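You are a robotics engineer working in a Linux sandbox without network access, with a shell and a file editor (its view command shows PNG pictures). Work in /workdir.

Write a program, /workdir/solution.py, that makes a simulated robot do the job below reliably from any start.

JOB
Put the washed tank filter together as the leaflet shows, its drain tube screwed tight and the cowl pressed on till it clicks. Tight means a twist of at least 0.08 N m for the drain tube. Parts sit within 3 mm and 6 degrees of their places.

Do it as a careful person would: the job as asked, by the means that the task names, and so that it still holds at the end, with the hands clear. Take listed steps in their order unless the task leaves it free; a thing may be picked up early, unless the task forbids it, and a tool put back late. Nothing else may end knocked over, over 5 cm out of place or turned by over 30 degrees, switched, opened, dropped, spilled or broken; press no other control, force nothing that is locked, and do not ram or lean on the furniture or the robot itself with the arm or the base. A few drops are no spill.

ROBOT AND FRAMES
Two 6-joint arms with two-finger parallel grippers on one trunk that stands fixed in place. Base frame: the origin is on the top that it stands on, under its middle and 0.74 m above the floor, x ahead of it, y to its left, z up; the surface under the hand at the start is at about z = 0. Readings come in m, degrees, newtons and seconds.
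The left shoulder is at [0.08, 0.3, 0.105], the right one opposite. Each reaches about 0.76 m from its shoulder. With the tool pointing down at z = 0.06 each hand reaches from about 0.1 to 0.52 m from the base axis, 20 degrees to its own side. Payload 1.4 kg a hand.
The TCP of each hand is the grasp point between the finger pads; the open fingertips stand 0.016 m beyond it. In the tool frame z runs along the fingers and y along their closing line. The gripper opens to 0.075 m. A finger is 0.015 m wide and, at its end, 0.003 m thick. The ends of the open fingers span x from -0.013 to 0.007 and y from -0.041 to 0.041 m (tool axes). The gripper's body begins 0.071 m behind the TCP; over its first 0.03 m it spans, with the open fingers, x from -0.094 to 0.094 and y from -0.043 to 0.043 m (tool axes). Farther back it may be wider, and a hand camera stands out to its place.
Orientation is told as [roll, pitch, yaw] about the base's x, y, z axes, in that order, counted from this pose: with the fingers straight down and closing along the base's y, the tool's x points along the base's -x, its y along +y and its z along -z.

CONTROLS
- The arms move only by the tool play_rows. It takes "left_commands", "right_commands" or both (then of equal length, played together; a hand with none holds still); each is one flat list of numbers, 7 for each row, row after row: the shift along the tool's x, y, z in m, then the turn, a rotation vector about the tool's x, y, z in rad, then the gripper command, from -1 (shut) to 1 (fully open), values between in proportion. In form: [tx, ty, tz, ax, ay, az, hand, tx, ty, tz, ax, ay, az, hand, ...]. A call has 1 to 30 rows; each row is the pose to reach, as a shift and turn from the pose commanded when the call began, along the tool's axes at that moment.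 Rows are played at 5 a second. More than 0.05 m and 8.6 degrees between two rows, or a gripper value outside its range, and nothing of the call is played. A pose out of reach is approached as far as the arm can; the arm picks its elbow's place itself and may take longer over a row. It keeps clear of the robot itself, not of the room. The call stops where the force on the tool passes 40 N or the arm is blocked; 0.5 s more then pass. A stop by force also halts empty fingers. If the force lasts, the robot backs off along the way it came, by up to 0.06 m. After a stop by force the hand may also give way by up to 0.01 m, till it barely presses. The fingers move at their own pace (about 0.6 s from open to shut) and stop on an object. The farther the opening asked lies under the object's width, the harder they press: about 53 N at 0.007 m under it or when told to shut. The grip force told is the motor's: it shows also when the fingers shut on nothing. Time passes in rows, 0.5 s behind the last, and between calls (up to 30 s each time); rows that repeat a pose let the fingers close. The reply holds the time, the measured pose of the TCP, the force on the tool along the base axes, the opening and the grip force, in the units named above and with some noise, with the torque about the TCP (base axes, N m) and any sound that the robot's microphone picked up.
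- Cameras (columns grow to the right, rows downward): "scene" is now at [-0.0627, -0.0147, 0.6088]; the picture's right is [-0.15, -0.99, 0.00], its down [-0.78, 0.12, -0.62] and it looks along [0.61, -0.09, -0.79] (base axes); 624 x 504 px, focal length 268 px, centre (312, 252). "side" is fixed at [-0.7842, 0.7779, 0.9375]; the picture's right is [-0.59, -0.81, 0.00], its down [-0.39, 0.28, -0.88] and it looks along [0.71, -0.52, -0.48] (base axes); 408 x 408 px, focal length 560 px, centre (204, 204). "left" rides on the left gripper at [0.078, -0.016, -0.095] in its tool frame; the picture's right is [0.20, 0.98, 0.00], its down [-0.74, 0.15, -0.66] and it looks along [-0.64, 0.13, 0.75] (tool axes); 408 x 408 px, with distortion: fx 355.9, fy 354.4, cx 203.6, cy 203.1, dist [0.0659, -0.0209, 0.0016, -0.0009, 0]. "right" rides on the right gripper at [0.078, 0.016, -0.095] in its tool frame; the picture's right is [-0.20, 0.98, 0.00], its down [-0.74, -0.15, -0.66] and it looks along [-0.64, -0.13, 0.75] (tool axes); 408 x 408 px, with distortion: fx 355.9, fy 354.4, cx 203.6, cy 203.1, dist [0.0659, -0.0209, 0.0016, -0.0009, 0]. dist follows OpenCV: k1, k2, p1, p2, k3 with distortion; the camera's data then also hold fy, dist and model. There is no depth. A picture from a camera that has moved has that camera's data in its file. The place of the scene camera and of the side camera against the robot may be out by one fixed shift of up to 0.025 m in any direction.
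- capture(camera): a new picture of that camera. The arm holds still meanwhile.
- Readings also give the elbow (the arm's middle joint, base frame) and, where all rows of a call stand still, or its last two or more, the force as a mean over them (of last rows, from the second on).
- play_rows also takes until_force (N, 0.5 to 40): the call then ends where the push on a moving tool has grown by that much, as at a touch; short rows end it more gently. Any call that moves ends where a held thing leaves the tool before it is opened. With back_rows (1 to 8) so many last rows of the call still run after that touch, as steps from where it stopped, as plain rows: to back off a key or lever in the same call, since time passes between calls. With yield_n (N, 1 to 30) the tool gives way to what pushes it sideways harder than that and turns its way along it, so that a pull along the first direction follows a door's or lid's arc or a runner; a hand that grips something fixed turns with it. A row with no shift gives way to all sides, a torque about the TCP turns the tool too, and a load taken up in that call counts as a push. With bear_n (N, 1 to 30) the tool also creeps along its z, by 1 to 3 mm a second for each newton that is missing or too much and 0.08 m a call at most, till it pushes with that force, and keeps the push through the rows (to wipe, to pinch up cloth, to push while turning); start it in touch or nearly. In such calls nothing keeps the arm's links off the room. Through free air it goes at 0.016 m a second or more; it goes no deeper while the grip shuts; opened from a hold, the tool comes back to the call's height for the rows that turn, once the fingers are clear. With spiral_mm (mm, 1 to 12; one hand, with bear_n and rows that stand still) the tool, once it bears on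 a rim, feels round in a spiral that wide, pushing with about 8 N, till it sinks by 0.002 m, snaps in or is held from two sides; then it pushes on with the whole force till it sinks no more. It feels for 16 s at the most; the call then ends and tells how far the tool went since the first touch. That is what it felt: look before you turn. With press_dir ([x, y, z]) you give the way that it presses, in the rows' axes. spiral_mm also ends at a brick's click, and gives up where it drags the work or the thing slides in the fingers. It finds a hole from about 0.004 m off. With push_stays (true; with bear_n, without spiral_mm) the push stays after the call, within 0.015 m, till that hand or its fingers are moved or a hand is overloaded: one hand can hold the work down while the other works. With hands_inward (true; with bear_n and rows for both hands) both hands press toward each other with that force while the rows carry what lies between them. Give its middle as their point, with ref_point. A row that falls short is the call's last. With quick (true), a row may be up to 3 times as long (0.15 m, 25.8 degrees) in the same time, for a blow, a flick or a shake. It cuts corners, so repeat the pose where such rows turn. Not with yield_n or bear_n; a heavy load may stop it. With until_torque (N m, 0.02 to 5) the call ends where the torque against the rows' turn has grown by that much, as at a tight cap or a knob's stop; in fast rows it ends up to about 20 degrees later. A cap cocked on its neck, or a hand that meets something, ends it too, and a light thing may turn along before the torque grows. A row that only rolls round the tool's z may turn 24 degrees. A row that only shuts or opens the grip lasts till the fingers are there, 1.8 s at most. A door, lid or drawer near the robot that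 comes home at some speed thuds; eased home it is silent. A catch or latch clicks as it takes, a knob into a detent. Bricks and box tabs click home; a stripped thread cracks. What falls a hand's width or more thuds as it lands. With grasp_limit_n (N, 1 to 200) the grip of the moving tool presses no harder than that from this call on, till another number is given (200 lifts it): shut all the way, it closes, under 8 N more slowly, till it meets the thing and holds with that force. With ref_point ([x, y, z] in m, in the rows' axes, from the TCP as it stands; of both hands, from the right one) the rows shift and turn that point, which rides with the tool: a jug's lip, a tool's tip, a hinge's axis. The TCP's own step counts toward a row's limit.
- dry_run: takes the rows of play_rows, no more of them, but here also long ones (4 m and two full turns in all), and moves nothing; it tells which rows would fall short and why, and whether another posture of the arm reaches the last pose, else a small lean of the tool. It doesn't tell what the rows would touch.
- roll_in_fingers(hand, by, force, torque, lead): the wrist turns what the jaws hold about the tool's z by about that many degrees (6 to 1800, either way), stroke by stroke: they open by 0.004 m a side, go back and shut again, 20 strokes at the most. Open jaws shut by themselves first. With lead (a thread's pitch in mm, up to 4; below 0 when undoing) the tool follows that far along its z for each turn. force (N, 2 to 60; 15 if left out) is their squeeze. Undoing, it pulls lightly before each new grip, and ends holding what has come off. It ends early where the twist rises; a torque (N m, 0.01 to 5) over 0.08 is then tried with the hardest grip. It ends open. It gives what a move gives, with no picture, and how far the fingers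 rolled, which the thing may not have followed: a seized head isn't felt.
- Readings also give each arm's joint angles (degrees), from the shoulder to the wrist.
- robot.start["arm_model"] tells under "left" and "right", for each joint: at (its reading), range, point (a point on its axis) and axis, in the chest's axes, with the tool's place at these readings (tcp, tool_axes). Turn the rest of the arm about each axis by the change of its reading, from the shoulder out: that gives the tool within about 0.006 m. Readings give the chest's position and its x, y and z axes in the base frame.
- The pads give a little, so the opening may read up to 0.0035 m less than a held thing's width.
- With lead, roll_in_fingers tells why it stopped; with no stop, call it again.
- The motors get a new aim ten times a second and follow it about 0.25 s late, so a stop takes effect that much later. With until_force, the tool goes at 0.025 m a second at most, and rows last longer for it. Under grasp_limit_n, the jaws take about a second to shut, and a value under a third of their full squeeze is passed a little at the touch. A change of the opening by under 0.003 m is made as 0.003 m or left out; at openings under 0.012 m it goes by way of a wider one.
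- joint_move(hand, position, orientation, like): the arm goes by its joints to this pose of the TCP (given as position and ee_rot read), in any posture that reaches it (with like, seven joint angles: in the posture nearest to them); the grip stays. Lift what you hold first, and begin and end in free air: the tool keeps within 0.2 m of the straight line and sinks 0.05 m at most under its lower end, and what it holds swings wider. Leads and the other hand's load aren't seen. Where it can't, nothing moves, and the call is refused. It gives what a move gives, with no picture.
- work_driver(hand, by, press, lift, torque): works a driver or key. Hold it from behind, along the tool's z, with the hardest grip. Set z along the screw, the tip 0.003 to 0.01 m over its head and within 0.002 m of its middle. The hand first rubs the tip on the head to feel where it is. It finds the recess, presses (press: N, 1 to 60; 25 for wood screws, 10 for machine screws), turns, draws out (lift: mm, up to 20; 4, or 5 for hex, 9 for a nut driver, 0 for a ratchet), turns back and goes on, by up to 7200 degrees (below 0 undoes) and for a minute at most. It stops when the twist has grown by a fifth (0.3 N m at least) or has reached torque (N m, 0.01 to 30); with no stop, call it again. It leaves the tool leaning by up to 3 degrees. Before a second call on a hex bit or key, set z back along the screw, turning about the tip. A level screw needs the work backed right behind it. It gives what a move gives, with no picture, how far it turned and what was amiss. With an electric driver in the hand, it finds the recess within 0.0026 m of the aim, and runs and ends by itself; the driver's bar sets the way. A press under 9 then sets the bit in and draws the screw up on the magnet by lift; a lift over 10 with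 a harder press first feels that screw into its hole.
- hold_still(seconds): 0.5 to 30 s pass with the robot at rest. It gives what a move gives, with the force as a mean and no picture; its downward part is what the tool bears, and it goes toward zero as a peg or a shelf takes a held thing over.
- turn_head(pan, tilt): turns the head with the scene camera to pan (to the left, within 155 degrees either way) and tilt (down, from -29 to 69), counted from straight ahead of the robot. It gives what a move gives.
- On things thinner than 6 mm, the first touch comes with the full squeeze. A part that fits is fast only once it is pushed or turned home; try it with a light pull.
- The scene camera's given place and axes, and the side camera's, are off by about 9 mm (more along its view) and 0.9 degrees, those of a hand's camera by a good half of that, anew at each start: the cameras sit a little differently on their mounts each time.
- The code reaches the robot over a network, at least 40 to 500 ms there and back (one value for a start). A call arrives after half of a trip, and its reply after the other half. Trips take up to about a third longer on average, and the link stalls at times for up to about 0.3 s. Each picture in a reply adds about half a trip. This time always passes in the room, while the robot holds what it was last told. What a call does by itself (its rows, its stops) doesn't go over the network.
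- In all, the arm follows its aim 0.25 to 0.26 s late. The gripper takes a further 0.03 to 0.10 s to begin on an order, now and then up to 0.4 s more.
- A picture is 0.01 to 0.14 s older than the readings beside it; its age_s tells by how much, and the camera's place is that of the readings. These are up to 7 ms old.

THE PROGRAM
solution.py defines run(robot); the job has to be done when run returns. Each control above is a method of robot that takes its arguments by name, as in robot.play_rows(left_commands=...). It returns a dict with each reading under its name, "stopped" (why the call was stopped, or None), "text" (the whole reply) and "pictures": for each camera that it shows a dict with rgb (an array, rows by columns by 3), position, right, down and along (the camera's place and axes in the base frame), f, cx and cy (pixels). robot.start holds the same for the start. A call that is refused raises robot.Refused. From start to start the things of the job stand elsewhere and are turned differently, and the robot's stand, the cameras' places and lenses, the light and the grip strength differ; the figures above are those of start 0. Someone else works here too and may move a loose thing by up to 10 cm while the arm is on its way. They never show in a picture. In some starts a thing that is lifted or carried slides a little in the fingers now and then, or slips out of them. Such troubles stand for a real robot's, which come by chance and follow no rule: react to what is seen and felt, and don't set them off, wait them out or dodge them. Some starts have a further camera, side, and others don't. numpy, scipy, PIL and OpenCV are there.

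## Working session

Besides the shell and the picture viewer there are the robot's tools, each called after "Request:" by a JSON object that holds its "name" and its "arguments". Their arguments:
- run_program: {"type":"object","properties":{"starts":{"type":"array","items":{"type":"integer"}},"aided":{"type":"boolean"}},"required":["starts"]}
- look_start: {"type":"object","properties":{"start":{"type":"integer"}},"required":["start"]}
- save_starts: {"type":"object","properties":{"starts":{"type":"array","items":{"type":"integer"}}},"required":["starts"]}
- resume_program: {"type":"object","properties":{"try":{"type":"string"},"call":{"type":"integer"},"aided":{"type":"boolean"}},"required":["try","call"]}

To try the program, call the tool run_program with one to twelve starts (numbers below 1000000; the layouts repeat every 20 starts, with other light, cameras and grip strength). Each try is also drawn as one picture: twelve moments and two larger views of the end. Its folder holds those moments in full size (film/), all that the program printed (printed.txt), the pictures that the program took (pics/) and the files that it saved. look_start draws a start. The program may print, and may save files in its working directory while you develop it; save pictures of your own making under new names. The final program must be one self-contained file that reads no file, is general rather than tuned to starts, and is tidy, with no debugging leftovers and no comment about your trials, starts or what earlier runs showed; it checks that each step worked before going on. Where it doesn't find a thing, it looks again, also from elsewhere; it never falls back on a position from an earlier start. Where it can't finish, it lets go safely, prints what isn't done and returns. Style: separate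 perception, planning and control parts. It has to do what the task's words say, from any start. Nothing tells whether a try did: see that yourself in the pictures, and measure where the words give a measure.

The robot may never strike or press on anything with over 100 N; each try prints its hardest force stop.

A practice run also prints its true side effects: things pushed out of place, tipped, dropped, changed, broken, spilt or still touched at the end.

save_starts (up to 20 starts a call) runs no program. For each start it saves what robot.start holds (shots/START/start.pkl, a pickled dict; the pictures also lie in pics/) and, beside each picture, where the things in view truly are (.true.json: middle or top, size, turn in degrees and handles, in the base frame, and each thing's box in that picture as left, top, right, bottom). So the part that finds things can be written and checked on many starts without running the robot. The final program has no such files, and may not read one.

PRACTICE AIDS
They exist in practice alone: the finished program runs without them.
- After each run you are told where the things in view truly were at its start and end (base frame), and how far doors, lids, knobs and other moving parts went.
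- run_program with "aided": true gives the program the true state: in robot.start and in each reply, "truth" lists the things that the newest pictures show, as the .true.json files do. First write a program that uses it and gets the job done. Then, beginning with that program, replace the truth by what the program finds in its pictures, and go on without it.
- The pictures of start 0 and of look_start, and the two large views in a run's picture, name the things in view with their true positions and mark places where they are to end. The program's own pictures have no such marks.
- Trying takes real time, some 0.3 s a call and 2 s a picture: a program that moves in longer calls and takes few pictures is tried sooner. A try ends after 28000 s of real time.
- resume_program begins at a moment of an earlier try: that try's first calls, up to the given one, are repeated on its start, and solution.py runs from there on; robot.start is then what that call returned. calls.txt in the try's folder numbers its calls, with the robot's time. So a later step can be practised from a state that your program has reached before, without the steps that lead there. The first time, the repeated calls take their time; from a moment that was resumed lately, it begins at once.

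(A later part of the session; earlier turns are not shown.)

```bash
cd /workdir && sed -n 400,770p src/3_perception.py
```

```text
    def joint_error(self, hand, joints, states=None):
        """True minus read joint angles: fixed offsets, play, and sag for each metre that the hand overhangs a joint."""
        bones = self.arms[hand].skeleton(joints)
        levers = (bones[3, :2] - bones[:3, :2]) @ [np.cos(joints[0]), np.sin(joints[0])] - [0.25, 0.2, 0.02]
        error = self.filter.get((hand, "offset"), states) + self.filter.get((hand, "play"), states)
        error[..., 1:4] += self.filter.get((hand, "sag"), states) * levers
        return error

    def true_joints(self, hand, states=None):
        return self.joints[hand] + self.joint_error(hand, self.joints[hand], states)

    def solve(self, hand, frames):
        """True joint angles for tool poses, and how far (rad) their readings stay from the arm's limits."""
        joints, margin = self.arms[hand].solve(frames)
        readings = joints - self.filter.get((hand, "offset"))
        return joints, np.where(margin > -1, self.arms[hand].margin(readings), -1.0)

    def tool(self, hand, states=None):
        return self.arms[hand].forward(self.true_joints(hand, states))

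    def camera(self, picture, states=None):
        if picture.camera not in HANDS:
            return nudged(picture.told, self.filter.get("scene", states))
        mount = nudged(CAMERA_MOUNTS[picture.camera], self.filter.get((picture.camera, "mount"), states))
        return self.tool(picture.camera, states) @ mount

    def local(self, name, states=None):
        """A thing's frame in that of its carrier."""
        return nudged(self.anchors[name], self.filter.get(name, states))

    def _carrier_frame(self, carrier, states):
        if carrier is None:
            return np.eye(4)
        return self.tool(carrier, states) if carrier in HANDS else self.frame(carrier, states)

    def frame(self, name, states=None):
        return self._carrier_frame(self.carriers[name], states) @ self.local(name, states)

    def middle(self, name):
        return apply(self.frame(name), UP * (PARTS[name].height / 2 if name in PARTS else 20 * MM))

    def has_moved(self, name, before):
        shift, swing = np.linalg.norm(difference(unspun(self.frame(name), before), before).reshape(2, 3), axis=1)
        return shift > 15 * MM or swing > 15 * DEG

    def knows(self, name):
        return name in self.carriers

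    def holder(self, name):
        return self.carriers[name] if self.carriers.get(name) in HANDS else None

    def carried(self, carrier):
        return [name for name in self.carriers if self.carriers[name] == carrier]

    def stack(self):
        return ["sump", *self.carried("sump")]

    def topmost(self):
        return max(self.carried("sump"), key=lambda name: self.middle(name)[2], default=None)

    def place(self, name, frame, cov, carrier=None):
        self.anchors[name], self.carriers[name] = inverse(self._carrier_frame(carrier, None)) @ frame, carrier
        self.filter.put(name, np.zeros(6), cov)

    def forget(self, name):
        if self.knows(name):
            self.last_seen[name] = self.middle(name)
            del self.carriers[name]

    def _restate(self, name, frame_of):
        self.anchors[name], slope = self.filter.linearise(frame_of)
        self.filter.rewrite(name, np.zeros(6), slope)

    def hand_over(self, name, carrier):
        self._restate(name, lambda states: inverse(self._carrier_frame(carrier, states)) @ self.frame(name, states))
        self.carriers[name] = carrier

    def swap_ends(self, name):
        self._restate(name, lambda states: self.local(name, states) @ PARTS[name].other_end)

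    def displace(self, name, shift):
        """Takes a thing to have slid on its carrier by a shift along the base's axes."""
        self.anchors[name] = shifted(self.anchors[name], shift @ self._carrier_frame(self.carriers[name], None)[:3, :3])

    def loosen(self, name, shift, swing):
        """Allows for a thing having moved by some mm and degrees along its carrier's axes, a held one about the pads."""
        lever = np.eye(6)
        if self.holder(name):
            lever[:3, 3:] = np.cross(np.eye(3), self.local(name)[:3, 3] - [0, 0, 10 * MM]).T
        self.filter.loosen(name, lever @ spread(shift, swing) @ lever.T)

    def jolt(self, name, slide, tip=0):
        """Allows for a thing having slid by some mm where it is; in the fingers it may also have tipped by some degrees."""
        if self.holder(name):
            self.loosen(name, [slide, 0.2 + slide / 8, slide], [0.4 + tip / 6, tip, 0.4 + tip / 6])
        elif self.carriers[name] and name != self.topmost():
            self.loosen(name, [1.5, 1.5, 1.2], 1.5)
        else:
            self.filter.loosen(name, resting_doubt(name, self.frame(name), slide, self.carriers[name] and "stacked"))

    def jolt_under_stack(self):
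        """Allows for the sump lying a little beside the parts that are stacked on it."""
        riders = self.carried("sump")
        for rider in riders:
            self.hand_over(rider, None)
        self.loosen("sump", [2, 2, 0], [0, 0, 2])
        for rider in riders:
            self.hand_over(rider, "sump")

    def shake(self, hand, times=1):
        """Allows for the play in an arm's joints having been taken up by a contact."""
        self.filter.loosen((hand, "play"), np.diag((times * self.PLAY) ** 2))

    def support(self, points):
        """The height of the table, the board or the sump's plate under points."""
        heights = np.zeros(points.shape[:-1])
        for name in filter(self.knows, SLABS):
            heights[np.abs(apply(inverse(self.frame(name)), points)[..., :2]).max(-1) < SLABS[name].half] = SLABS[name].top
        return heights


ON_THE_STACK = ("stacked", "perched")


def stances_for(name):
    """The ways in which a thing may have come to rest."""
    if name not in PARTS:
        return ["upright"]
    return ["upright", "lying", "leaning", *ON_THE_STACK] + ["inverted"] * (name not in (*ALIKE_AT_BOTH_ENDS, "tube"))


def stance_of(frame):
    return "upright" if frame[2, 2] > 0.7 else "inverted" if frame[2, 2] < -0.45 else "lying"


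def resting_bodies(name, stance):
    """The frames that a part has in a stance, resting with its middle over the origin."""
    part = PARTS[name]
    steepest = 90 if name in ALIKE_AT_BOTH_ENDS else 170
    leaning = np.array([70, 78, 100, 108] if name == "tube" else range(10, steepest, 22)) * DEG
    leans = {"upright": [0], "inverted": [np.pi], "lying": [np.pi / 2 - part.lying_slope], "leaning": leaning}[stance]
    return np.array([pose([-tipped[0, 2] * part.height / 2, 0, -(part.skin @ tipped[2]).min()], tipped)
                     for tipped in about(1, leans)])


def table_grid(world, middle, span, spacing):
    """Spots in a square of the table, as far as it lies before the leaflet and is not taken up by the robot's feet."""
    axes = [np.arange(at - span, at + span, spacing) for at in middle[:2]]
    spots = np.stack(np.meshgrid(*axes, [0.0]), -1).reshape(-1, 3)
    feet = [np.hypot(*(spots - foot)[:, :2].T) for foot in (HEAD_POST[0], *(arm.base for arm in world.arms.values()))]
    back = max((world.frame(name)[0, 3] + 0.145 for name in SLABS if world.knows(name)), default=np.inf)
    return spots[(np.abs(spots - TABLE_MIDDLE) <= TABLE_SPAN).all(1) & (np.min(feet, 0) > 0.09) & (spots[:, 0] < back)]


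def resting_poses(world, name, stance, spots, spacing):
    """The poses in which a thing may rest on some spots.

    It is 'upright', 'lying' or 'inverted' on the table or 'leaning' on an edge there, or else 'stacked' on the sump's
    axis or 'perched' on the stack's rim.
    """
    if name not in PARTS:
        return pose(spots[:, None], about(2, np.arange(-45, 45, 5) * DEG)).reshape(-1, 4, 4)
    size = max(PARTS[name].height, PARTS[name].radius)
    headings = [0.0] if stance in ("upright", "inverted") else np.arange(0, 2 * np.pi, 2.5 * spacing / size)
    if stance in ON_THE_STACK:
        (low, high, lean), axis = STACK_RESTS[name], world.frame("sump")[:3, 3]
        spots = spots[np.linalg.norm(spots - axis, axis=1) < 25 * MM] + high * MM * UP
        if stance == "stacked" and len(spots):
            return pose(axis + np.outer(np.arange(low, high, 2) * MM, UP))
        bodies = pose(rotation=about(1, np.arange(3, lean, 8) * DEG))
    else:
        spots, bodies = spots + np.outer(world.support(spots), UP), resting_bodies(name, stance)
    return (pose(spots[:, None, None], about(2, headings)[:, None]) @ bodies).reshape(-1, 4, 4)


def resting_doubt(name, frame, sideways, stance=None):
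    """How well a resting thing's pose is known when its place is known to some mm. A perched or leaning one may lean any way."""
    if name not in PARTS:
        return spread([sideways, sideways, 0.2], [0.1, 0.1, 4])
    if stance == "stacked":
        return spread([1.5, 1.5, 3], 1.5)
    if stance in ("perched", "leaning"):
        return spread([sideways, sideways, 5], 8)
    if stance_of(frame) == "lying":
        return spread([sideways, sideways, 3], [2.5, 2.5, 6])
    lean = 1.5 if name == "tube" and frame[2, 3] > 12 * MM else 0.4
    return spread([sideways, sideways, 0.3], [lean, lean, 0.1])


class Eyes:
    """Reads pictures into the world's estimate. A fit's quality tells whether a thing is there."""

    NO_TRACE, GONE, GOOD, FAIR, CLEAR, SURE = 0.15, 0.25, 0.4, 0.5, 0.6, 0.8
    SLIDES = (0, -12, 12, 24, 36)

    def __init__(self, world):
        self.world = world

    def open(self, camera, data):
        """A picture in which what the robot itself covers is marked."""
        picture, world = Picture(camera, data), self.world
        to_camera = inverse(world.camera(picture))
        for hand in HANDS:
            fingers, body = gripper_blocks(hand, world.gaps[hand])
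            for block in (*fingers, *body[:1 if hand == camera else None]):
                picture.robot_parts.append((apply(to_camera @ world.tool(hand), block), 3))
            middles, radii = arm_balls(world.arms[hand], world.true_joints(hand))
            ring = about(2, np.arange(8) * 45 * DEG)[:, :, 0]
            balls = apply(to_camera, middles)[:, None] + 0.8 * radii[:, None, None] * ring
            for pair in zip(balls, balls[1:]) if hand != camera else ():
                picture.robot_parts.append((np.concatenate(pair), 1))
        return picture

    def calibrate(self, hand, data):
        """Learns from the open fingers' silhouette where the camera sits on its hand."""
        picture, world = Picture(hand, data), self.world
        free = picture.free()
        free[int(0.85 * picture.size[1]):] = 0

        def frame_of(states):
            return inverse(world.camera(picture, states)) @ world.tool(hand, states)

        matcher = Matcher(picture, Thing(Fingers(world.gaps[hand])), [], free)
        self._accept(frame_of, matcher.track(*world.filter.predict(frame_of)))

    def _accept(self, frame_of, sighting):
        good = sighting is not None and sighting.quality > self.GOOD and sighting.surprise < 60
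        if good:
            self.world.filter.absorb(frame_of, sighting)
        return good

    def _matcher(self, picture, name, free, riders=()):
        """A matcher for a thing, taken as one with the parts named as its riders."""
        world, to_camera = self.world, inverse(self.world.camera(picture))
        others = [(THINGS[other], to_camera @ world.frame(other)) for other in world.carriers.keys() - {name, *riders}]
        shapes = [PARTS[rider].shapes[0].moved_to(world.local(rider)[:3, 3]) for rider in riders]
        return Matcher(picture, Thing(*THINGS[name].shapes, *shapes) if riders else THINGS[name], others, free)

    def _tracker(self, picture, name):
        """A matcher for a thing that is about where it is expected, so that the robot doesn't hide it from behind."""
        depths = apply(self._frame_of(picture, name)(None), PARTS[name].skin)[:, 2] if name in PARTS else np.inf
        return self._matcher(picture, name, picture.free(np.max(depths) + 30 * MM))

    def _frame_of(self, picture, name):
        return lambda states: inverse(self.world.camera(picture, states)) @ self.world.frame(name, states)

    def follow(self, picture):
        """Tracks all things and gives their qualities; those that the picture can't judge are left out."""
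        def plainness(name):
            matcher, frame = self._tracker(picture, name), self._frame_of(picture, name)(None)
            shown = matcher.in_view(matcher.outline(frame, matcher.others), frame)
            return len(shown.points) + 3 * np.isin(shown.tint, (RED, YELLOW, BLUE)).sum()

        names = [name for name in self.world.carriers if picture.camera in HANDS or not self.world.holder(name)]
        qualities = {}
        for name in sorted(names, key=plainness, reverse=True):
            seen = {other for other, quality in qualities.items() if quality > self.GOOD and not self.world.holder(other)}
            quality = self._track(picture, name, seen)
            if quality is not None:
                qualities[name] = quality
        return qualities

    def _track(self, picture, name, seen):
        """Fits the thing where expected, and also as if it or the arm had been jolted, given what is seen already."""
        world, frame_of = self.world, self._frame_of(picture, name)
        matcher, held = self._tracker(picture, name), world.holder(name)
        sighting = matcher.track(*world.filter.predict(frame_of))
        (quality, count), calm = (sighting.quality, sighting.count) if sighting else (0, 0), world.filter.cov.copy()
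        base = "sump" if name in world.stack() else name
        pinned = base == "sump" and seen.intersection(world.stack())
        glimpsed_under_stack = name == "sump" and pinned and count < 100
        if quality < self.SURE and not glimpsed_under_stack:
            if name != "sump":
                world.jolt(name, 5, 8)
            if base == "sump" and quality < self.GOOD and not pinned:
                world.jolt("sump", 5)
            elif name == "sump" and quality < self.GOOD:
                world.jolt_under_stack()
            if picture.camera in HANDS and not seen and not held:
                world.shake(picture.camera, 4)
            slid, wider = self._track_wider(matcher, frame_of, self.SLIDES if held and quality < self.FAIR else [0])
            if wider and wider.quality > max(self.GOOD, quality + (0.2 if name == "sump" else 0.1)):
                sighting, quality = wider, wider.quality
                world.displace(name, -slid * MM * UP)
                if wider.surprise > 12 and not (pinned or held):
                    world.jolt(base, 50)
            else:
                world.filter.cov = calm
        if self._accept(frame_of, sighting):
            return sighting.quality
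        return min(quality, self.GOOD) if count > 50 and not glimpsed_under_stack else None

    def _track_wider(self, matcher, frame_of, slides):
        """Which of some downward slides (mm) of a thing fits best, and that fit."""
        expected, cov = self.world.filter.predict(frame_of)
        down = -UP @ self.world.camera(matcher.picture)[:3, :3]
        fits = [(slid, matcher.track(shifted(expected, slid * MM * down), cov)) for slid in slides]
        fits = [(slid, fit) for slid, fit in fits if fit and fit.count > 40]
        return max(fits, key=lambda pair: Matcher.merit(pair[1]), default=(0, None))

    def _unexplained(self, picture, name, stance):
        """A mask that leaves out the other things, as far as they might pass for a thing in this stance."""
        world, free = self.world, picture.free()
        blanks = [(other, PARTS[other].skin) for other in world.carried(None) if other in PARTS]
        if world.knows("sump") and name in PARTS and stance not in ON_THE_STACK:
            blanks += [("sump", WALL.skin()), *((other, PARTS[other].skin) for other in world.carried("sump"))]
        if name in PARTS:
            blanks += [(other, strip) for other in SLABS if world.knows(other) for strip in SLABS[other].borders()]
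        for other, points in blanks:
            if other != name:
                grow = 2 if picture.camera in HANDS else 1
                picture.cover(free, apply(inverse(world.camera(picture)) @ world.frame(other), points), grow)
        return free

    def _spots(self, picture, middle, span, spacing, within):
        """Spots in a square of the table from which a thing might reach into a mask of the picture."""
        spots = table_grid(self.world, middle, span, spacing)
        pixels = picture.project(apply(inverse(self.world.camera(picture)), spots + 20 * MM * UP))
        framed = ((pixels > -picture.size / 4) & (pixels < 1.25 * picture.size)).all(1)
        columns, rows = np.clip(pixels, 0, picture.size - 1).astype(int).T
        return spots[framed & (cv2.dilate(within, np.ones((5, 5)))[rows, columns] > 0)]

    def _odds(self, name, frame, stance):
        """How likely a thing is to rest at a frame: less so if it leans or is sunk, much less where another part is."""
        if name not in PARTS:
            return 1
        world, skin = self.world, apply(frame, PARTS[name].skin)
        for other in (PARTS.keys() - {name}).intersection(world.carried(None)):
            if PARTS[name].distance(apply(inverse(frame) @ world.frame(other), PARTS[other].skin)).min() < -5 * MM:
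                return 0.6
        sunk = (skin[:, 2] - world.support(skin)).min() < -5 * MM
        return 0.85 if sunk or stance in ("perched", "leaning") else 1

    def find(self, picture, name, stances, middle, span, least=GOOD, since=None, ruled_out=()):
        """Searches a square of the table for a thing, whatever was believed of it before. Gives the quality, or 0.

        A fit is judged both with and without the other things blanked out. Given an earlier picture of the same
        view, only what has changed since then is searched.
        """
        world = self.world
        camera, doubt = world.filter.predict(lambda states: world.camera(picture, states))
        to_camera, spacing = inverse(camera), 4 * MM if name in PARTS else 6 * MM
        swing, vague = np.kron(np.eye(2), to_camera[:3, :3]), spread(1, 0.3) if world.knows("board") else doubt
        within = picture.changes_since(since) if since else np.ones(picture.size[::-1], np.float32)
        spots = self._spots(picture, middle, span, spacing, within)
        for spot in ruled_out:
            spots = spots[np.hypot(*(spots - spot)[:, :2].T) > 40 * MM]
        fits, matcher = [], self._matcher(picture, name, picture.free(), world.carried(name))
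        for stance in stances:
            blanked = self._matcher(picture, name, self._unexplained(picture, name, stance), world.carried(name))
            for patch in [spots] if stance in ON_THE_STACK else np.array_split(spots, len(spots) // 3000 + 1):
                poses = to_camera @ resting_poses(world, name, stance, patch, spacing)
                for start in matcher.search(poses, spacing, within * (0.5 + blanked.free)):
                    sighting = matcher.track(start, swing @ (resting_doubt(name, camera @ start, 3, stance) + vague) @ swing.T)
                    if sighting and matcher.shows_enough(sighting, stance):
                        sighting = sighting._replace(quality=(sighting.quality + blanked.quality_at(sighting.frame)) / 2)
                        merit = self._odds(name, camera @ sighting.frame, stance) * Matcher.merit(sighting)
                        fits += [(merit, sighting, camera @ start, stance)] * bool(sighting.quality > least)
        if not fits:
            return 0
        _, sighting, rest, stance = max(fits, key=lambda fit: fit[0])
        world.place(name, rest, resting_doubt(name, rest, 40, stance), "sump" if stance == "stacked" else None)
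        world.filter.absorb(self._frame_of(picture, name), sighting)
        return sighting.quality
```

```bash
cd /workdir && cat src/4_planning.py
```

```text
# ======================================================================================
# Planning (all poses and joint angles are true ones, not readings)
# ======================================================================================

def block_skin(blocks, spacing):
    """Points on the faces of blocks."""
    points = []
    for corners in blocks.reshape(-1, 2, 2, 2, 3):
        counts = [int(np.linalg.norm(np.diff(corners, axis=k), axis=-1).max() / spacing) + 2 for k in range(3)]
        shares = [np.linspace([1, 0], [0, 1], count) for count in counts]
        inner = np.zeros(counts, bool)
        inner[1:-1, 1:-1, 1:-1] = True
        points.append(np.einsum("ia,jb,kc,abcx->ijkx", *shares, corners)[~inner])
    return np.concatenate(points)


class Room:
    """How far one arm, with its fingers at some gap, stays from everything else.

    A part that is being handled is no obstacle; with carrying, it rides in the fingers. The arm is meant to come
    near the things named in near ("table" included), so the distances to them count several times. A tube that
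    hasn't been found may be standing in its holder. The other arm is parked unless its posture is given.
    """

    PLENTY = 60 * MM
    TRAVEL_CLEARANCE = 20 * MM

    def __init__(self, world, hand, gap, handled=None, carrying=False, near=(), other_posture=None):
        self.world, self.hand, self.arm, self.near = world, hand, world.arms[hand], near
        fingers, body = gripper_blocks(hand, gap)
        self.points = np.concatenate([block_skin(fingers, 14 * MM), block_skin(body, 22 * MM)])
        self.extremes = np.concatenate([body.reshape(-1, 3), self.points[::11]])
        if carrying:
            self.points = np.concatenate([self.points, apply(world.local(handled), PARTS[handled].skin)])
        self.things = {name: world.frame(name) for name in world.carriers if name != handled}
        if world.knows("board") and not world.knows("tube"):
            self.things["tube"] = world.frame("board") @ pose(HOLDER.at + UP * BOARD.top)
        other = other_hand(hand)
        if other_posture is None:
            other_posture = world.solve(other, parking_pose(world, other))[0]
        middles, radii = arm_balls(world.arms[other], other_posture)
        blocks = apply(world.arms[other].forward(other_posture), np.concatenate(gripper_blocks(other, world.gaps[other])))
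        post = np.concatenate([np.linspace(low, high, 4, endpoint=False) for low, high in zip(HEAD_POST, HEAD_POST[1:])])
        self.balls = np.concatenate([middles, blocks.mean(1), post])
        self.radii = np.r_[radii, np.linalg.norm(np.ptp(blocks, axis=1), axis=1) / 2, 0.06, np.full(len(post) - 1, 0.035)]
        self.back, self.side = np.max([[0.25, 0.42], *map(self._far_corner, {handled, *SLABS} & {*world.carried(None)})], 0)

    def _far_corner(self, name):
        """The leaflet stands behind the work and other work lies beside it, so the room is taken to end there."""
        frame = self.world.frame(name)
        if name in PARTS:
            return np.abs(apply(frame, PARTS[name].skin)[:, :2]).max(0) + [10 * MM, 50 * MM]
        return np.abs(frame[:2, 3]) + 0.12

    def _weight(self, name):
        return 4 if name in self.near else 1

    def clearance(self, joints):
        """The least distance at each posture."""
        flat = joints.reshape(-1, 6)
        batches = np.array_split(flat, len(flat) // 300 + 1)
        return np.concatenate([self._distances(batch).min(1) for batch in batches]).reshape(joints.shape[:-1])

    def _distances(self, joints):
        """For rows of joint angles, the distance to each obstacle."""
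        own, own_radii = arm_balls(self.arm, joints)
        points = np.concatenate([apply(self.arm.forward(joints), self.points), own[:, 4:]], 1)
        radii = np.r_[np.zeros(len(self.points)), own_radii[4:]]
        x, y, z = np.moveaxis(points, -1, 0)
        behind = 0.94 * (self.back + 0.35 * z - x) + 30 * MM
        beside = np.maximum(self.side - np.abs(y), z - 0.1)
        distances = [(np.minimum(behind, beside) - radii).min(1), (z - radii).min(1) * self._weight("table")]
        for name, frame in self.things.items():
            reach = (0.15 if name in ("board", "tube") else 0.1) + self.PLENTY
            close = (x - frame[0, 3]) ** 2 + (y - frame[1, 3]) ** 2 + (z - frame[2, 3]) ** 2 < (reach + radii) ** 2
            local, free = apply(inverse(frame), points[close]), np.full(x.shape, self.PLENTY)
            for shape in THINGS[name].shapes:
                weight = max(self._weight(name), self._weight("table") if isinstance(shape, Slab) else 1)
                free[close] = np.minimum(free[close], (shape.distance(local) - radii[close.nonzero()[1]]) * weight)
            distances.append(free.min(1))
        coarse = np.r_[0:len(self.points):7, len(self.points):points.shape[1]]
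        robot = np.linalg.norm(points[:, coarse, None] - self.balls, axis=-1) - self.radii - radii[coarse, None]
        return np.minimum(np.column_stack([*distances, robot.min((1, 2)), self.own_clearance(joints)]), self.PLENTY)

    def own_clearance(self, joints):
        """How far the gripper stays from its own shoulder and upper arm at rows of joint angles."""
        middles, radii = arm_balls(self.arm, joints)
        points = apply(self.arm.forward(joints), self.extremes)
        return (np.linalg.norm(points[:, :, None] - middles[:, None, :6], axis=-1) - radii[:6]).min((1, 2)) + 5 * MM

    def route(self, start, goal):
        """Postures to pass through, on straight lines between joint angles, ending with the goal.

        Near a cramped end the way may be as cramped, but it never cuts into what that end is clear of.
        """
        rng = np.random.default_rng(0)
        ends = self._distances(np.array([start, goal]))
        ends = np.minimum(ends, np.maximum(ends.min(1, keepdims=True), 5 * MM))
        options = [[goal]]
        for count, scatter in ((1, 0.15), (1, 0.3), (2, 0.2), (2, 0.4)):
            for _ in range(60):
                shares = np.sort(rng.random(count))[:, None]
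                vias = start + shares * (goal - start) + rng.normal([0, -0.6, -0.3, 0, 0, 0], 1, (count, 6)) * scatter
                if self.arm.margin(vias).min() > 7 * DEG:
                    options.append([*vias, goal])
        paths = [self._sampled([start, *option]) for option in options]
        spots = [self.arm.forward(path)[:, :3, 3] for path in paths]
        runs = [np.r_[0, np.cumsum(np.linalg.norm(np.diff(spot, axis=0), axis=1))] for spot in spots]
        order = np.argsort([run[-1] + 0.002 * len(run) + 0.03 * len(option) for run, option in zip(runs, options)])
        for wanted in (self.TRAVEL_CLEARANCE, self.TRAVEL_CLEARANCE / 2):
            for i in order:
                growth = 0.1 * runs[i][:, None]
                need = np.minimum(wanted, np.minimum(ends[0] + growth, ends[1] + growth[-1] - growth) - MM)
                if all((self._distances(paths[i][k::3]) >= need[k::3]).all() for k in (1, 0, 2) if k < len(need)):
                    return options[i]
        raise StepFailed("there is no clear way for the arm")

    @staticmethod
    def _sampled(postures):
        legs = [np.linspace(a, b, int(np.abs(b - a).max() / (2 * DEG)) + 2) for a, b in zip(postures, postures[1:])]
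        return np.concatenate(legs)

    def appraise(self, frames, least=1.5 * MM, enough=14 * MM, push=0):
        """For rows of tool poses (options, stations): a cost for each option, infinite if it can't be done.

        At the first station the arm should be able to bear down with the push.
        """
        joints, margin = self.world.solve(self.hand, frames)
        margin, cost = margin.min(-1), np.full(len(frames), np.inf)
        fit = (margin > 4 * DEG) & (np.abs(np.diff(joints, axis=1)).max((1, 2), initial=0) < 60 * DEG)
        if fit.any():
            free = self.clearance(joints[fit]).min(-1)
            wrist = (joints[fit, 0, 4] / (45 * DEG)) ** 2 + (joints[fit, 0, 5] / (90 * DEG)) ** 2
            cramped = 8 * ramp(free, enough, 0) ** 2 + 2 * ramp(margin[fit], 14 * DEG, 4 * DEG) ** 2
            if push:
                aims = self.arm.loaded(joints[fit, 0], push)
                cramped += np.maximum(0, -self.own_clearance(aims) / (2 * MM)) + np.maximum(0, 4 - self.arm.margin(aims) / DEG)
            cost[fit] = np.where(free > least, wrist + cramped, np.inf)
        return cost


# Where the fingertips take a part (mm over its foot), its width there, the grip (N), the tool's angles to the part's
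# axis with the best first (below 0 with the tool rolled half round), and how far (mm) beside the axis the hold is.
Hold = namedtuple("Hold", "height width force tilts aside", defaults=[0])
ACROSS = (60, 70, 50, 80, 90, 100, 110, -90, -70, -110)
FROM_THE_FOOT = (135, 145, 125, 160, 175, -160, -140)
HOLDS = {
    "upright": {
        "seal": [Hold(4.5, 13, 14, (15, 5, 25, 35, 45), side) for side in (22.3, -22.3)],
        "mesh": [Hold(32, 58, 20, (12, 2, 22, 32, 45, 60)), Hold(48, 58, 20, (12, 22, 32, 45, 60))],
        "basket": [Hold(43.5, 58, 20, (12, 2, 22, 32, 45, 55))],
        "tube": [Hold(101, 30, 35, (22, 12, 32, 45, 60))],
        "cowl": [Hold(6, 34, 35, (15, 5, 25, 35, 45))],
    },
    "lying": {
        "seal": [Hold(5, 58, 10, ACROSS)],
        "mesh": [Hold(45, 58, 20, ACROSS), Hold(25, 58, 20, ACROSS)],
        "basket": [Hold(46, 58, 20, ACROSS), Hold(25, 49, 20, ACROSS)],
        "tube": [Hold(110, 30, 35, ACROSS), *(Hold(height, 20, 35, (90, 75, 105, -90)) for height in (78, 55, 30))],
        "cowl": [Hold(10, 34, 35, ACROSS)],
    },
    "inverted": {
        "basket": [Hold(25, 49, 20, FROM_THE_FOOT)],
        "tube": [Hold(30, 20, 35, FROM_THE_FOOT)],
        "cowl": [Hold(10, 34, 35, FROM_THE_FOOT)],
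    },
}
# The pushes (N) that are tried in turn until a part is down on its seat; the parts are in the leaflet's order.
PUSHES = {"seal": (3,), "mesh": (6, 10), "basket": (6, 10), "tube": (4, 8), "cowl": (20, 30, 38)}
# These two are measured from the foot of the sump; on the seal, the force is a push.
KNURL = Hold(124, 30, 15, (12, 22, 32))
SEAL_TOP = Hold(20, 40, 35, (0, 6, 12))

Grasp = namedtuple("Grasp", "cost hand tool width force")
NO_GRASP = Grasp(np.inf, None, None, 0, 0)
# Where a part is let go, the openings that its foot enters on the way down, from the top, and the cost of going on.
Seat = namedtuple("Seat", "frame mouths onward", defaults=[0])

SPIN_STEP = 8 * DEG
SPINS = spun(np.arange(45) * SPIN_STEP)
APPROACH = 55 * MM
LIFT = 35 * MM
HOVER = 22 * MM


def backed(frames, distance):
    return frames @ pose([0, 0, -distance])


def opening_for(width):
    return min(FULL_GAP, width + 17 * MM)


def holding_pose(hold, tilt, beyond=0.0):
    """The tool in the part's frame, with the fingertips some way beyond the part's axis."""
    return backed(pose([0, hold.aside * MM, hold.height * MM], about(1, -tilt * DEG) @ FINGERS_DOWN), FINGERTIP - beyond)


def reach_cost(world, hand, frame):
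    return 4 * np.linalg.norm(world.arms[hand].base[:2] - frame[:2, 3])


def level(world, name, height):
    """The upright frame on a thing's axis, some mm over its foot."""
    return pose(apply(world.frame(name), UP * height * MM))


def seat_of(world, name):
    rest, *mouths = {"seal": [("sump", 26.5), ("sump", 28)],
                     "mesh": [("sump", 20.5), ("sump", 28)],
                     "basket": [("mesh", 29), ("mesh", 70)],
                     "tube": [("sump", 20.5), ("basket", 51), ("basket", 3), ("sump", 28)],
                     "cowl": [("tube", 127), ("tube", 138)]}[name]
    return Seat(level(world, *rest), [level(world, *mouth) for mouth in mouths])


def placing_costs(world, hand, name, in_hand, opening, seat):
    """For each spin of the part about its axis: the cost of lowering it onto a seat and leaving it there."""
    depth = seat.mouths[0][2, 3] - seat.frame[2, 3] if seat.mouths else 0
    tools = seat.frame @ SPINS @ inverse(in_hand)
    stations = np.stack([*(raised(tools, height) for height in (2 * MM, depth / 2 + MM, depth + HOVER)), backed(tools, APPROACH)], 1)
    room = Room(world, hand, opening, name, near=world.stack() if seat.mouths else ["table"])
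    return room.appraise(stations, enough=20 * MM, push=PUSHES[name][-1] if seat.mouths else 0)


def plan_grasp(world, name, frame, seats, failed=()):
    """The best hand and hold to pick a part at a frame and bring it to one of the seats, and that seat.

    Grasps like those that failed before cost more.
    """
    stance, options = stance_of(frame), [(NO_GRASP, None)]
    for hand in HANDS if seats else ():
        for rank, hold in enumerate(HOLDS[stance].get(name, ())):
            opening = opening_for(hold.width * MM)
            room = Room(world, hand, opening, name, near=["table", *(world.stack() if world.carriers[name] else [])])
            for place, tilt in enumerate(hold.tilts):
                tool = holding_pose(hold, tilt, 0 if stance == "upright" else 7 * MM)
                at = frame @ SPINS @ tool
                picking = room.appraise(np.stack([at, backed(at, APPROACH / 2), backed(at, APPROACH), raised(at, LIFT)], 1))
                for other, tried in failed:
                    picking += 3 * (other == hand) * (np.linalg.norm(difference(at, tried)[:, 3:], axis=1) < 25 * DEG)
                for seat in seats if np.isfinite(picking.min()) else ():
                    cost = picking.min() + placing_costs(world, hand, name, inverse(tool), opening, seat).min()
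                    cost += 0.35 * place + 1.5 * rank + reach_cost(world, hand, seat.frame) + seat.onward
                    grasp = Grasp(cost, hand, SPINS[picking.argmin()] @ tool, hold.width * MM, hold.force)
                    options.append((grasp, seat))
    return min(options, key=lambda option: option[0].cost)


def other_end_is_better(world, name, failed):
    """Whether a part is easier to bring to its seat with its other end for its foot."""
    frame, home = world.frame(name), seat_of(world, name)
    as_it_is, swapped = ((plan_grasp(world, name, each, [home], failed)[0].cost, lean_of(each))
                         for each in (frame, frame @ PARTS[name].other_end))
    return swapped < as_it_is


def free_spots(world, name, count):
    """Level spots with room around them for a part, the nearest to it and to the middle of the table first."""
    spots, radius = table_grid(world, TABLE_MIDDLE, 0.3, 20 * MM), max(PARTS[name].height / 2, PARTS[name].radius) + 10 * MM
    spots = spots[(spots[:, 0] > 0.1 + radius) & (spots[:, 0] < world.frame("board")[0, 3] + 0.08)]
    rims = world.support(spots[:, None] + radius * SPINS[::3, :3, 0])
    spots = (spots + np.outer(rims[:, 0], UP))[np.ptp(rims, axis=1) == 0]
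    room = np.min([shape.distance(apply(inverse(world.frame(other)), spots + 15 * MM * UP)) - radius
                   for other in world.carriers if other != name
                   for shape in THINGS[other].shapes if not isinstance(shape, Slab)], 0)
    cost = np.linalg.norm(spots - world.frame(name)[:3, 3], axis=1) + np.linalg.norm(spots - [0.28, -0.03, 0], axis=1)
    cost, chosen = cost + 0.5 * ramp(room, 70 * MM, 0) ** 2 + 10 * (room < 10 * MM), []
    for _ in range(count):
        chosen.append(spots[cost.argmin()])
        cost = cost + 5 * (np.linalg.norm(spots - chosen[-1], axis=1) < radius + 30 * MM)
    return chosen


def resting_seats(name, spot):
    """The ways to leave a part on a spot; the tube doesn't stand safely and the seal doesn't stay on its edge."""
    upright = [] if name == "tube" else [pose(spot)]
    lying = [] if name == "seal" else pose(spot, about(2, np.arange(8) * 45 * DEG)) @ resting_bodies(name, "lying")
    return [Seat(frame, []) for frame in (*upright, *lying)]


def plan_next_move(world, name, failed):
    """A grasp and a seat for a part: its own seat, or else a rest from which that is easier to get to.

    An upturned part may have to be moved into the open as it is, and be let go a little over the table to get it on its side.
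    """
    frame, home = world.frame(name), seat_of(world, name)
    move = plan_grasp(world, name, frame, [home], failed)
    for rank, spot in enumerate(free_spots(world, name, 8)):
        if move[0].cost < (np.inf if stance_of(frame) == "upright" else 12 + 2 * rank):
            break
        rests = [rest._replace(onward=min(plan_grasp(world, name, rest.frame, [home])[0].cost, 40) + 2)
                 for rest in resting_seats(name, spot)]
        if stance_of(frame) == "inverted":
            rests += [Seat(raised(rest.frame, 15 * MM), [], rest.onward + 5) for rest in rests]
            rests += [Seat(pose(spot) @ resting_bodies(name, "inverted")[0], [], 80)]
        move = min(move, plan_grasp(world, name, frame, rests, failed), key=lambda option: option[0].cost)
    if not np.isfinite(move[0].cost):
        raise StepFailed(f"no hand can take the {name} where it is and bring it to its place")
    return move


def plan_rest(world, name, opening):
    """A tool pose at which a held part can be let go out of the way, on the table or else as little over it as can be."""
    for height in np.arange(0, 50, 12) * MM:
        seats = [seat for spot in free_spots(world, name, 8) for seat in resting_seats(name, spot + height * UP)]
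        costs = np.array([placing_costs(world, world.holder(name), name, world.local(name), opening, seat)
                          + 3 * (stance_of(seat.frame) == "lying") for seat in seats])
        if np.isfinite(costs.min()):
            seat, spin = np.unravel_index(costs.argmin(), costs.shape)
            return seats[seat].frame @ SPINS[spin] @ inverse(world.local(name))
    raise StepFailed(f"there is no place to put the {name} down")


def plan_tamping(world, across):
    """A hand, and its pose over the sump's middle with both fingertips on the seal, across an earlier pose if given."""
    options = []
    for hand in HANDS:
        room = Room(world, hand, SEAL_TOP.width * MM, "seal", near=["sump"])
        for place, tilt in enumerate(SEAL_TOP.tilts):
            tools = SPINS @ holding_pose(SEAL_TOP, tilt)
            at = level(world, "sump", 0) @ tools
            cost = room.appraise(np.stack([raised(at, 14 * MM), raised(at, APPROACH)], 1), push=1.3 * SEAL_TOP.force)
            cost += place + reach_cost(world, hand, at[0])
            cost += 0 if across is None else 3 * (tools[:, :3, 1] @ across[:3, 1]) ** 2
            options.append((cost.min(), hand, tools[cost.argmin()]))
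    cost, hand, tool = min(options, key=lambda option: option[0])
    if not np.isfinite(cost):
        raise StepFailed("no hand can press on the seal")
    return hand, tool


def plan_strokes(world):
    """A hand for screwing the tube in, its pose over the sump's middle halfway through a stroke, and the stroke's angle."""
    options, axis = [], level(world, "sump", 0)
    for hand in HANDS:
        room = Room(world, hand, opening_for(KNURL.width * MM), "tube", near=world.stack())
        for place, tilt in enumerate(KNURL.tilts):
            tools = SPINS @ holding_pose(KNURL, tilt, 4 * MM)
            costs = room.appraise(np.stack([axis @ tools, raised(axis @ tools, -3 * MM)], 1))
            approach = room.appraise(backed(axis @ tools, APPROACH)[:, None])
            for half in (7, 5, 3):
                cost = np.mean([approach, *(np.roll(costs, step) for step in range(-half, half + 1))], 0)
                cost += 0.35 * place + 10 / half + reach_cost(world, hand, axis)
                options.append((cost.min(), hand, tools[cost.argmin()], 2 * half * SPIN_STEP))
    cost, *strokes = min(options, key=lambda option: option[0])
    if not np.isfinite(cost):
        raise StepFailed("no hand can turn the tube")
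    return strokes


def plan_view(world, hand, spot, distance, bearing=0.0, other_postures=(None,)):
    """A tool pose from which the hand's camera has a spot above its fingers, seen from about this bearing, or None."""
    arm, mount = world.arms[hand], CAMERA_MOUNTS[hand]
    ahead = np.arctan2(*(spot - arm.base)[1::-1])
    choices = np.meshgrid(np.arange(-90, 91, 15) * DEG, np.arange(-20, 41, 10) * DEG, [0.8, 1, 1.2, 1.5])
    swings, tilts, ranges = (choice.ravel() for choice in choices)
    rotations = about(2, ahead + swings) @ about(1, -tilts) @ FINGERS_DOWN
    sight = apply(mount, np.outer(ranges * distance, unit(np.array([0, -0.22, 1]))))
    tools = pose(spot - np.einsum("nij,nj->ni", rotations, sight), rotations)
    rooms = [Room(world, hand, world.gaps[hand], other_posture=posture) for posture in other_postures]
    cost = sum(room.appraise(tools[:, None], least=15 * MM, enough=Room.PLENTY) for room in rooms)
    cost += 3 * (swings - bearing) ** 2 + 4 * (tilts + 0.1) ** 2 + 8 * (ranges - 1) ** 2
    return tools[cost.argmin()] if np.isfinite(cost.min()) else None


def parking_pose(world, hand):
    """Drawn back on the arm's own side, clear of the work and of the scene camera's view."""
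    base = world.arms[hand].base
    heading = about(2, np.sign(base[1]) * 12 * DEG)
    return pose(base * [1, 1, 0] + heading @ [0.2, 0, 0.19], heading @ about(1, -25 * DEG) @ FINGERS_DOWN)
```

```bash
cd /workdir && cat src/5_control.py
```

```text
# ======================================================================================
# Control
# ======================================================================================

class Arm:
    """Moves one soft arm so that its tool truly gets where it should."""

    TRAVEL_ROW, LONGEST_ROW = (28 * MM, 7 * DEG), (46 * MM, 8.2 * DEG)
    FRICTION, SCATTER, LOST = 0.25 * DEG, 0.14 * DEG, 3 * DEG

    def __init__(self, robot, world, hand):
        self.robot, self.world, self.hand = robot, world, hand
        self.kinematics = world.arms[hand]
        self.grip, self.pinch, self.heard_click, self.reply = 1.0, None, False, robot.start
        self._lose_aim()

    @property
    def tool(self):
        return self.world.tool(self.hand)

    @property
    def gap(self):
        return self.world.gaps[self.hand]

    @property
    def fingertips(self):
        return apply(self.tool, [0, 0, FINGERTIP])

    @property
    def twist(self):
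        """The torque with which something resists a clockwise turn of the tool about the vertical."""
        return self.reply[self.hand + "_wrist_torque"][2]

    def _lose_aim(self):
        """The aim is the reading at which the arm would rest without friction or contact."""
        self.aim, self.aim_doubt = self.world.joints[self.hand].copy(), (2 * self.FRICTION) ** 2

    def _learn_aim(self, moved):
        self.aim_doubt += (0.04 * DEG) ** 2 + (0.005 * moved) ** 2
        gain = self.aim_doubt / (self.aim_doubt + self.SCATTER ** 2)
        self.aim = self.aim + gain * (self.world.joints[self.hand] - self.aim)
        self.aim_doubt *= 1 - gain

    def _pace(self, path):
        """How far the tool shifts and turns between rows of joint angles."""
        frames = self.kinematics.forward(path)
        return np.linalg.norm(difference(frames[1:], frames[:-1]).reshape(-1, 2, 3), axis=-1)

    def _play(self, aims, **options):
        """Plays aims, in as many rows and calls as that takes. True if they ran to their end."""
        path = np.array([self.aim, *aims])
        counts = (self._pace(path) / self.LONGEST_ROW).max(1).astype(int) + 1
        aims = np.concatenate([np.linspace(a, b, count + 1)[1:] for a, b, count in zip(path, path[1:], counts)])
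        return all(self._call(aims[i:i + 30], **options) for i in range(0, len(aims), 30))

    def _call(self, aims, **options):
        steps = inverse(self.kinematics.forward(self.aim)) @ self.kinematics.forward(aims)
        rows = np.c_[difference(steps, np.eye(4)), np.full(len(aims), self.grip)]
        self.reply = self.robot.play_rows(**{self.hand + "_commands": rows.ravel().tolist()}, **options)
        self.world.read(self.reply)
        self.heard_click |= any(sound in (self.reply.get("heard") or "") for sound in ("snap", "click"))
        stopped, short = self.reply["stopped"] or "", re.search(r"out of reach.*?row (\d+)", self.reply["text"])
        if stopped:
            self._lose_aim()
        elif short:
            self.aim, self.aim_doubt = np.array([self.aim, *aims][int(short[1]) - 1]), self.LOST ** 2
        else:
            self.aim = np.array(aims[-1])
        if self.pinch is not None and ("left the tool" in stopped or self.gap < self.pinch - 6 * MM):
            self.pinch = None
            raise StepFailed("the part slipped out of the fingers")
        return not (stopped or short)

    def _aims(self, postures):
        """The readings at which the arm truly has these postures."""
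        def error(readings):
            return self.world.joint_error(self.hand, readings)

        return np.array([posture - error(posture - error(posture)) for posture in postures])

    def _follow(self, postures, free=True, push=0.0, **options):
        """Passes through true postures. Each joint is led by its friction, and twice that just before the end.

        A free move must not be stopped; one in contact tells whether it ran to its end.
        """
        start, aims = self.world.joints[self.hand], self._aims(postures)
        leads = np.clip(np.diff([start, *aims], axis=0) * len(aims) / (0.08 * DEG), -1, 1) * self.FRICTION
        rows = np.array([*(aims + leads)[:-1], aims[-1] + 2 * leads[-1], aims[-1]])
        arrived = self._play(self.kinematics.loaded(rows, push), **options)
        if free:
            self._learn_aim(np.linalg.norm(aims[-1] - start))
        if free and not arrived:
            raise StepFailed(f"the {self.hand} arm was {self.reply['stopped'] or 'at the end of its reach'}")
        return arrived

    def _posture(self, goal):
        joints, margin = self.world.solve(self.hand, goal)
        if np.min(margin) < -3 * DEG:
            raise StepFailed("a pose is out of the arm's reach")
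        return joints

    def travel(self, goal):
        """Goes to a pose by a clear way."""
        world, load = self.world, self.world.carried(self.hand)
        room = Room(world, self.hand, self.gap, *load, carrying=bool(load),
                    other_posture=world.true_joints(other_hand(self.hand)))
        for posture in room.route(world.true_joints(self.hand), self._posture(goal)):
            start = world.true_joints(self.hand)
            count = int(20 * (self._pace(np.linspace(start, posture, 21)) / self.TRAVEL_ROW).max()) + 2
            shares = np.r_[np.arange(count - 1) + 0.6, count - 1] / (count - 1)
            self._follow(start + np.outer(shares, posture - start))

    def move(self, goal, step=8 * MM, free=True):
        """Goes straight to a pose."""
        change = difference(goal, self.tool)
        count = int(max(np.linalg.norm(change[:3]) / step, np.linalg.norm(change[3:]) / (4 * DEG))) + 1
        self._follow(self._posture(between(self.tool, goal, np.arange(1, count + 1) / count)), free)

    def move_within_reach(self, goal):
        """Goes straight towards a pose, as far as the joints allow."""
        way = between(self.tool, goal, np.linspace(0, 1, 9))
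        margins = self.world.solve(self.hand, way)[1]
        self.move(way[np.cumprod(margins >= min(margins[0], 2 * DEG)).sum() - 1])

    def settle(self, goal, point=(0, 0, FINGERTIP), across=0.45 * MM, along=1.2 * MM):
        """Nudges the tool against its joints' friction until a point that rides with it is in place."""
        misses = []
        for leeway in np.linspace(1, 2, 8):
            misses.append(apply(goal, point) - apply(self.tool, point))
            swing = np.linalg.norm(difference(goal, self.tool)[3:])
            if np.hypot(*misses[-1][:2]) < leeway * across and abs(misses[-1][2]) < leeway * along and swing < 1.2 * DEG:
                return
            if len(misses) > 3 and np.linalg.norm(np.mean(misses[-3:], 0)) > 3.5 * MM:
                self.aim_doubt = self.LOST ** 2
                raise StepFailed(f"something holds the {self.hand} hand back")
            self.move(goal)

    def press(self, goal, force):
        """Bears down on a pose with about this force, then takes the load off."""
        loaded = self.kinematics.loaded(self._aims([self._posture(goal)]), force)[0]
        self._play([*np.linspace(self.aim, loaded, int(force / 3) + 4)[1:], loaded, loaded, loaded])
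        self._play(np.linspace(self.aim, self.world.joints[self.hand], 4)[1:])
        self.world.shake(self.hand)

    def swing(self, axis, tool, end, push=None, **options):
        """Takes a tool pose, given in a frame, round that frame's z axis from where it is to an angle.

        With a push the tool is in contact; then the result tells whether the turn ran to its end.
        """
        start = difference(inverse(axis) @ self.tool, tool)[5]
        angles = np.linspace(start, end, int(abs(end - start) / (7 * DEG)) + 2)[1:]
        postures = self._posture(axis @ spun(angles) @ tool)
        return self._follow(postures, push is None, push or 0.0, **options)

    def open(self, gap):
        self.pinch, self.grip = None, 2 * min(gap, FULL_GAP) / FULL_GAP - 1
        self._play([self.aim] * 2)

    def grasp(self, width, force):
        """Shuts the fingers and checks that they meet something of this width."""
        self.pinch, self.grip = None, -1.0
        self._play([self.aim] * 3, grasp_limit_n=force)
        if abs(self.gap + 1 * MM - width) > 4 * MM:
            raise StepFailed(f"the fingers shut to {self.gap / MM:.0f} mm on a part of {width / MM:.0f} mm")
        self.pinch = self.gap


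class Scout:
    """Aims the cameras to keep the world's estimate true, and finds what has gone astray."""

    NEARBY = 0.13
    SURVEY = [np.array([x, y, 0]) for x in (0.2, 0.42) for y in (-0.4, -0.2, 0, 0.2, 0.4)]

    def __init__(self, robot, world, arms):
        self.robot, self.world, self.arms, self.eyes = robot, world, arms, Eyes(world)
        self.oriented, self.picture, self.first_overview = set(), None, None
        self.close_qualities = {}

    def is_parked(self, hand):
        return np.linalg.norm(difference(parking_pose(self.world, hand), self.arms[hand].tool)[:3]) < 40 * MM

    def park(self, *hands):
        for hand in hands:
            if not self.is_parked(hand):
                self.arms[hand].travel(parking_pose(self.world, hand))

    def use(self, hand):
        """Clears the other arm away. The first time, the hand gets its bearings from a safe height."""
        self.park(other_hand(hand))
        if hand not in self.oriented:
            self.oriented.add(hand)
            for name in filter(self.world.knows, ("sump", "board") if hand == "left" else ("board", "sump")):
                self.view(self.world.middle(name), 0.27, hands=[hand])
        return self.arms[hand]

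    def attend(self, hand, spot, goal):
        """Aims the idle hand's camera at a spot too, out of the way of a hand that is going to a pose there."""
        world, idle = self.world, other_hand(hand)
        tool = plan_view(world, idle, spot, 0.28, other_postures=[world.true_joints(hand), world.solve(hand, goal)[0]])
        if tool is not None:
            with contextlib.suppress(StepFailed):
                self.arms[idle].travel(tool)
            self.look(hand)

    def look(self, camera):
        """Gives the things' qualities in a new picture. A hand that attends the one with this camera looks first."""
        if camera in HANDS and not self.is_parked(other_hand(camera)):
            self._read(other_hand(camera))
        return self._read(camera)

    def _read(self, camera):
        """Follows all things in a new picture. One that has left its place is sought nearby."""
        world = self.world
        self.picture = self.eyes.open(camera, self.robot.capture(camera=camera)["pictures"][camera])
        qualities = self.eyes.follow(self.picture)
        for name in world.carried(None):
            if name in qualities and max(qualities.get(member, 0) for member in (name, *world.carried(name))) <= Eyes.GOOD:
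                stance, least = stance_of(world.frame(name)), max(Eyes.GOOD, qualities[name] + 0.2)
                found = self.eyes.find(self.picture, name, [stance], world.middle(name), self.NEARBY, least)
                qualities[name] = max(qualities[name], found)
        top = world.topmost()
        if camera in HANDS and qualities.get(top, 1) < Eyes.FAIR:
            least = max(Eyes.FAIR, qualities[top] + 0.15)
            found = self.eyes.find(self.picture, top, ["stacked"], world.middle(top), 10 * MM, least)
            qualities[top] = max(qualities[top], found)
        self.close_qualities.update(qualities if camera in HANDS else {})
        return qualities

    def watch(self, camera, *groups, least=Eyes.GONE):
        """Looks, and fails if a group of things that belong together has moved or doesn't show where it should."""
        frames = [self.world.frame(names[0]) for names in groups]
        qualities = self.look(camera)
        for names, before in zip(groups, frames):
            rated = {name: qualities[name] for name in names if name in qualities} or {names[0]: Eyes.GOOD}
            moved = not self.world.holder(names[0]) and self.world.has_moved(names[0], before)
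            if moved or max(rated.values()) <= least or min(rated.values()) < Eyes.NO_TRACE:
                raise StepFailed(f"the {names[0] if moved else min(rated, key=rated.get)} is not where it was")
        return qualities

    def view(self, spot, distance, bearing=0.0, hands=HANDS):
        """Looks at a spot with the nearest empty hand that can get there, or else from the head."""
        for hand in sorted(hands, key=lambda hand: reach_cost(self.world, hand, pose(spot))):
            tool = None if self.world.carried(hand) else plan_view(self.world, hand, spot, distance, bearing)
            if tool is not None:
                arm = self.use(hand)
                with contextlib.suppress(StepFailed):
                    arm.travel(tool)
                    return self.look(hand)
        return self.overview()

    def overview(self):
        self.park(*HANDS)
        return self.look("scene")

    def take_stock(self):
        """Finds the things as they are laid out."""
        world = self.world
        for hand in HANDS:
            self.eyes.calibrate(hand, self.robot.start["pictures"][hand])
        self.robot.turn_head(pan=3, tilt=56)
        self.overview()
        self.first_overview = self.picture
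        for name in THINGS:
            searches = [(["upright"], TABLE_MIDDLE, 0.4)]
            if name == "tube" and world.knows("board"):
                searches = [(["upright"], apply(world.frame("board"), HOLDER.at), 10 * MM, Eyes.GONE),
                            (["lying"], world.middle("board"), self.NEARBY, Eyes.FAIR)]
            elif name in PARTS and world.knows("board"):
                searches = [(["upright"], world.middle("board"), self.NEARBY)]
            any(self.eyes.find(self.picture, name, *search) for search in searches)

    def locate(self, name):
        """Makes sure of a thing: where it is thought to be, else from the head, else with the hands' cameras."""
        world, mistaken = self.world, []
        laid_out = world.middle("board") if name in PARTS else TABLE_MIDDLE
        last = (world.middle(name) if world.knows(name) else world.last_seen.get(name, laid_out)) * [1, 1, 0]
        searches = [(True, TABLE_MIDDLE, max(TABLE_SPAN), self.first_overview)] * 3
        searches += [(False, last, 0.2, None), (True, last, self.NEARBY, None)]
        searches += [(False, spot, 0.2, None) for spot in sorted(self.SURVEY, key=lambda spot: np.linalg.norm(spot - last))]
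        found = world.knows(name)
        while not (found and self._inspect(name)):
            if not searches:
                raise ThingLost(f"the {name} can't be found")
            from_head, spot, span, since = searches.pop(0)
            if name in PARTS:
                world.forget(name)
            self.overview() if from_head else self.view(spot, 0.32)
            found = self.eyes.find(self.picture, name, stances_for(name), spot, span, since=since, ruled_out=mistaken * from_head)
            mistaken += [world.middle(name)] if found else []
        if name in PARTS and np.linalg.norm((world.frame(name) - world.frame("sump"))[:2, 3]) < 15 * MM:
            world.hand_over(name, "sump")

    def _inspect(self, name):
        """Whether close looks from two sides agree on how a thing lies. It may be hidden from one side.

        The mesh has no colour of its own, so other round edges can half pass for it.
        """
        world, earlier, fruitless = self.world, None, 0
        agreeing = Eyes.FAIR if name == "mesh" else Eyes.GOOD
        for bearing in np.array([0, 50, -50, 0]) * DEG:
            quality = self.view(world.middle(name), 0.2 if name in PARTS else 0.3, bearing).get(name, 0)
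            if self.picture.camera not in HANDS:
                break
            least = Eyes.FAIR if earlier is None else max(Eyes.FAIR, quality + 0.1)
            found = self.eyes.find(self.picture, name, stances_for(name), world.middle(name), 40 * MM, least)
            if earlier is not None and (found or quality > agreeing) and not world.has_moved(name, earlier):
                return True
            if found or quality > Eyes.CLEAR:
                earlier = world.frame(name)
            elif fruitless:
                break
            else:
                fruitless += 1
        return False
```

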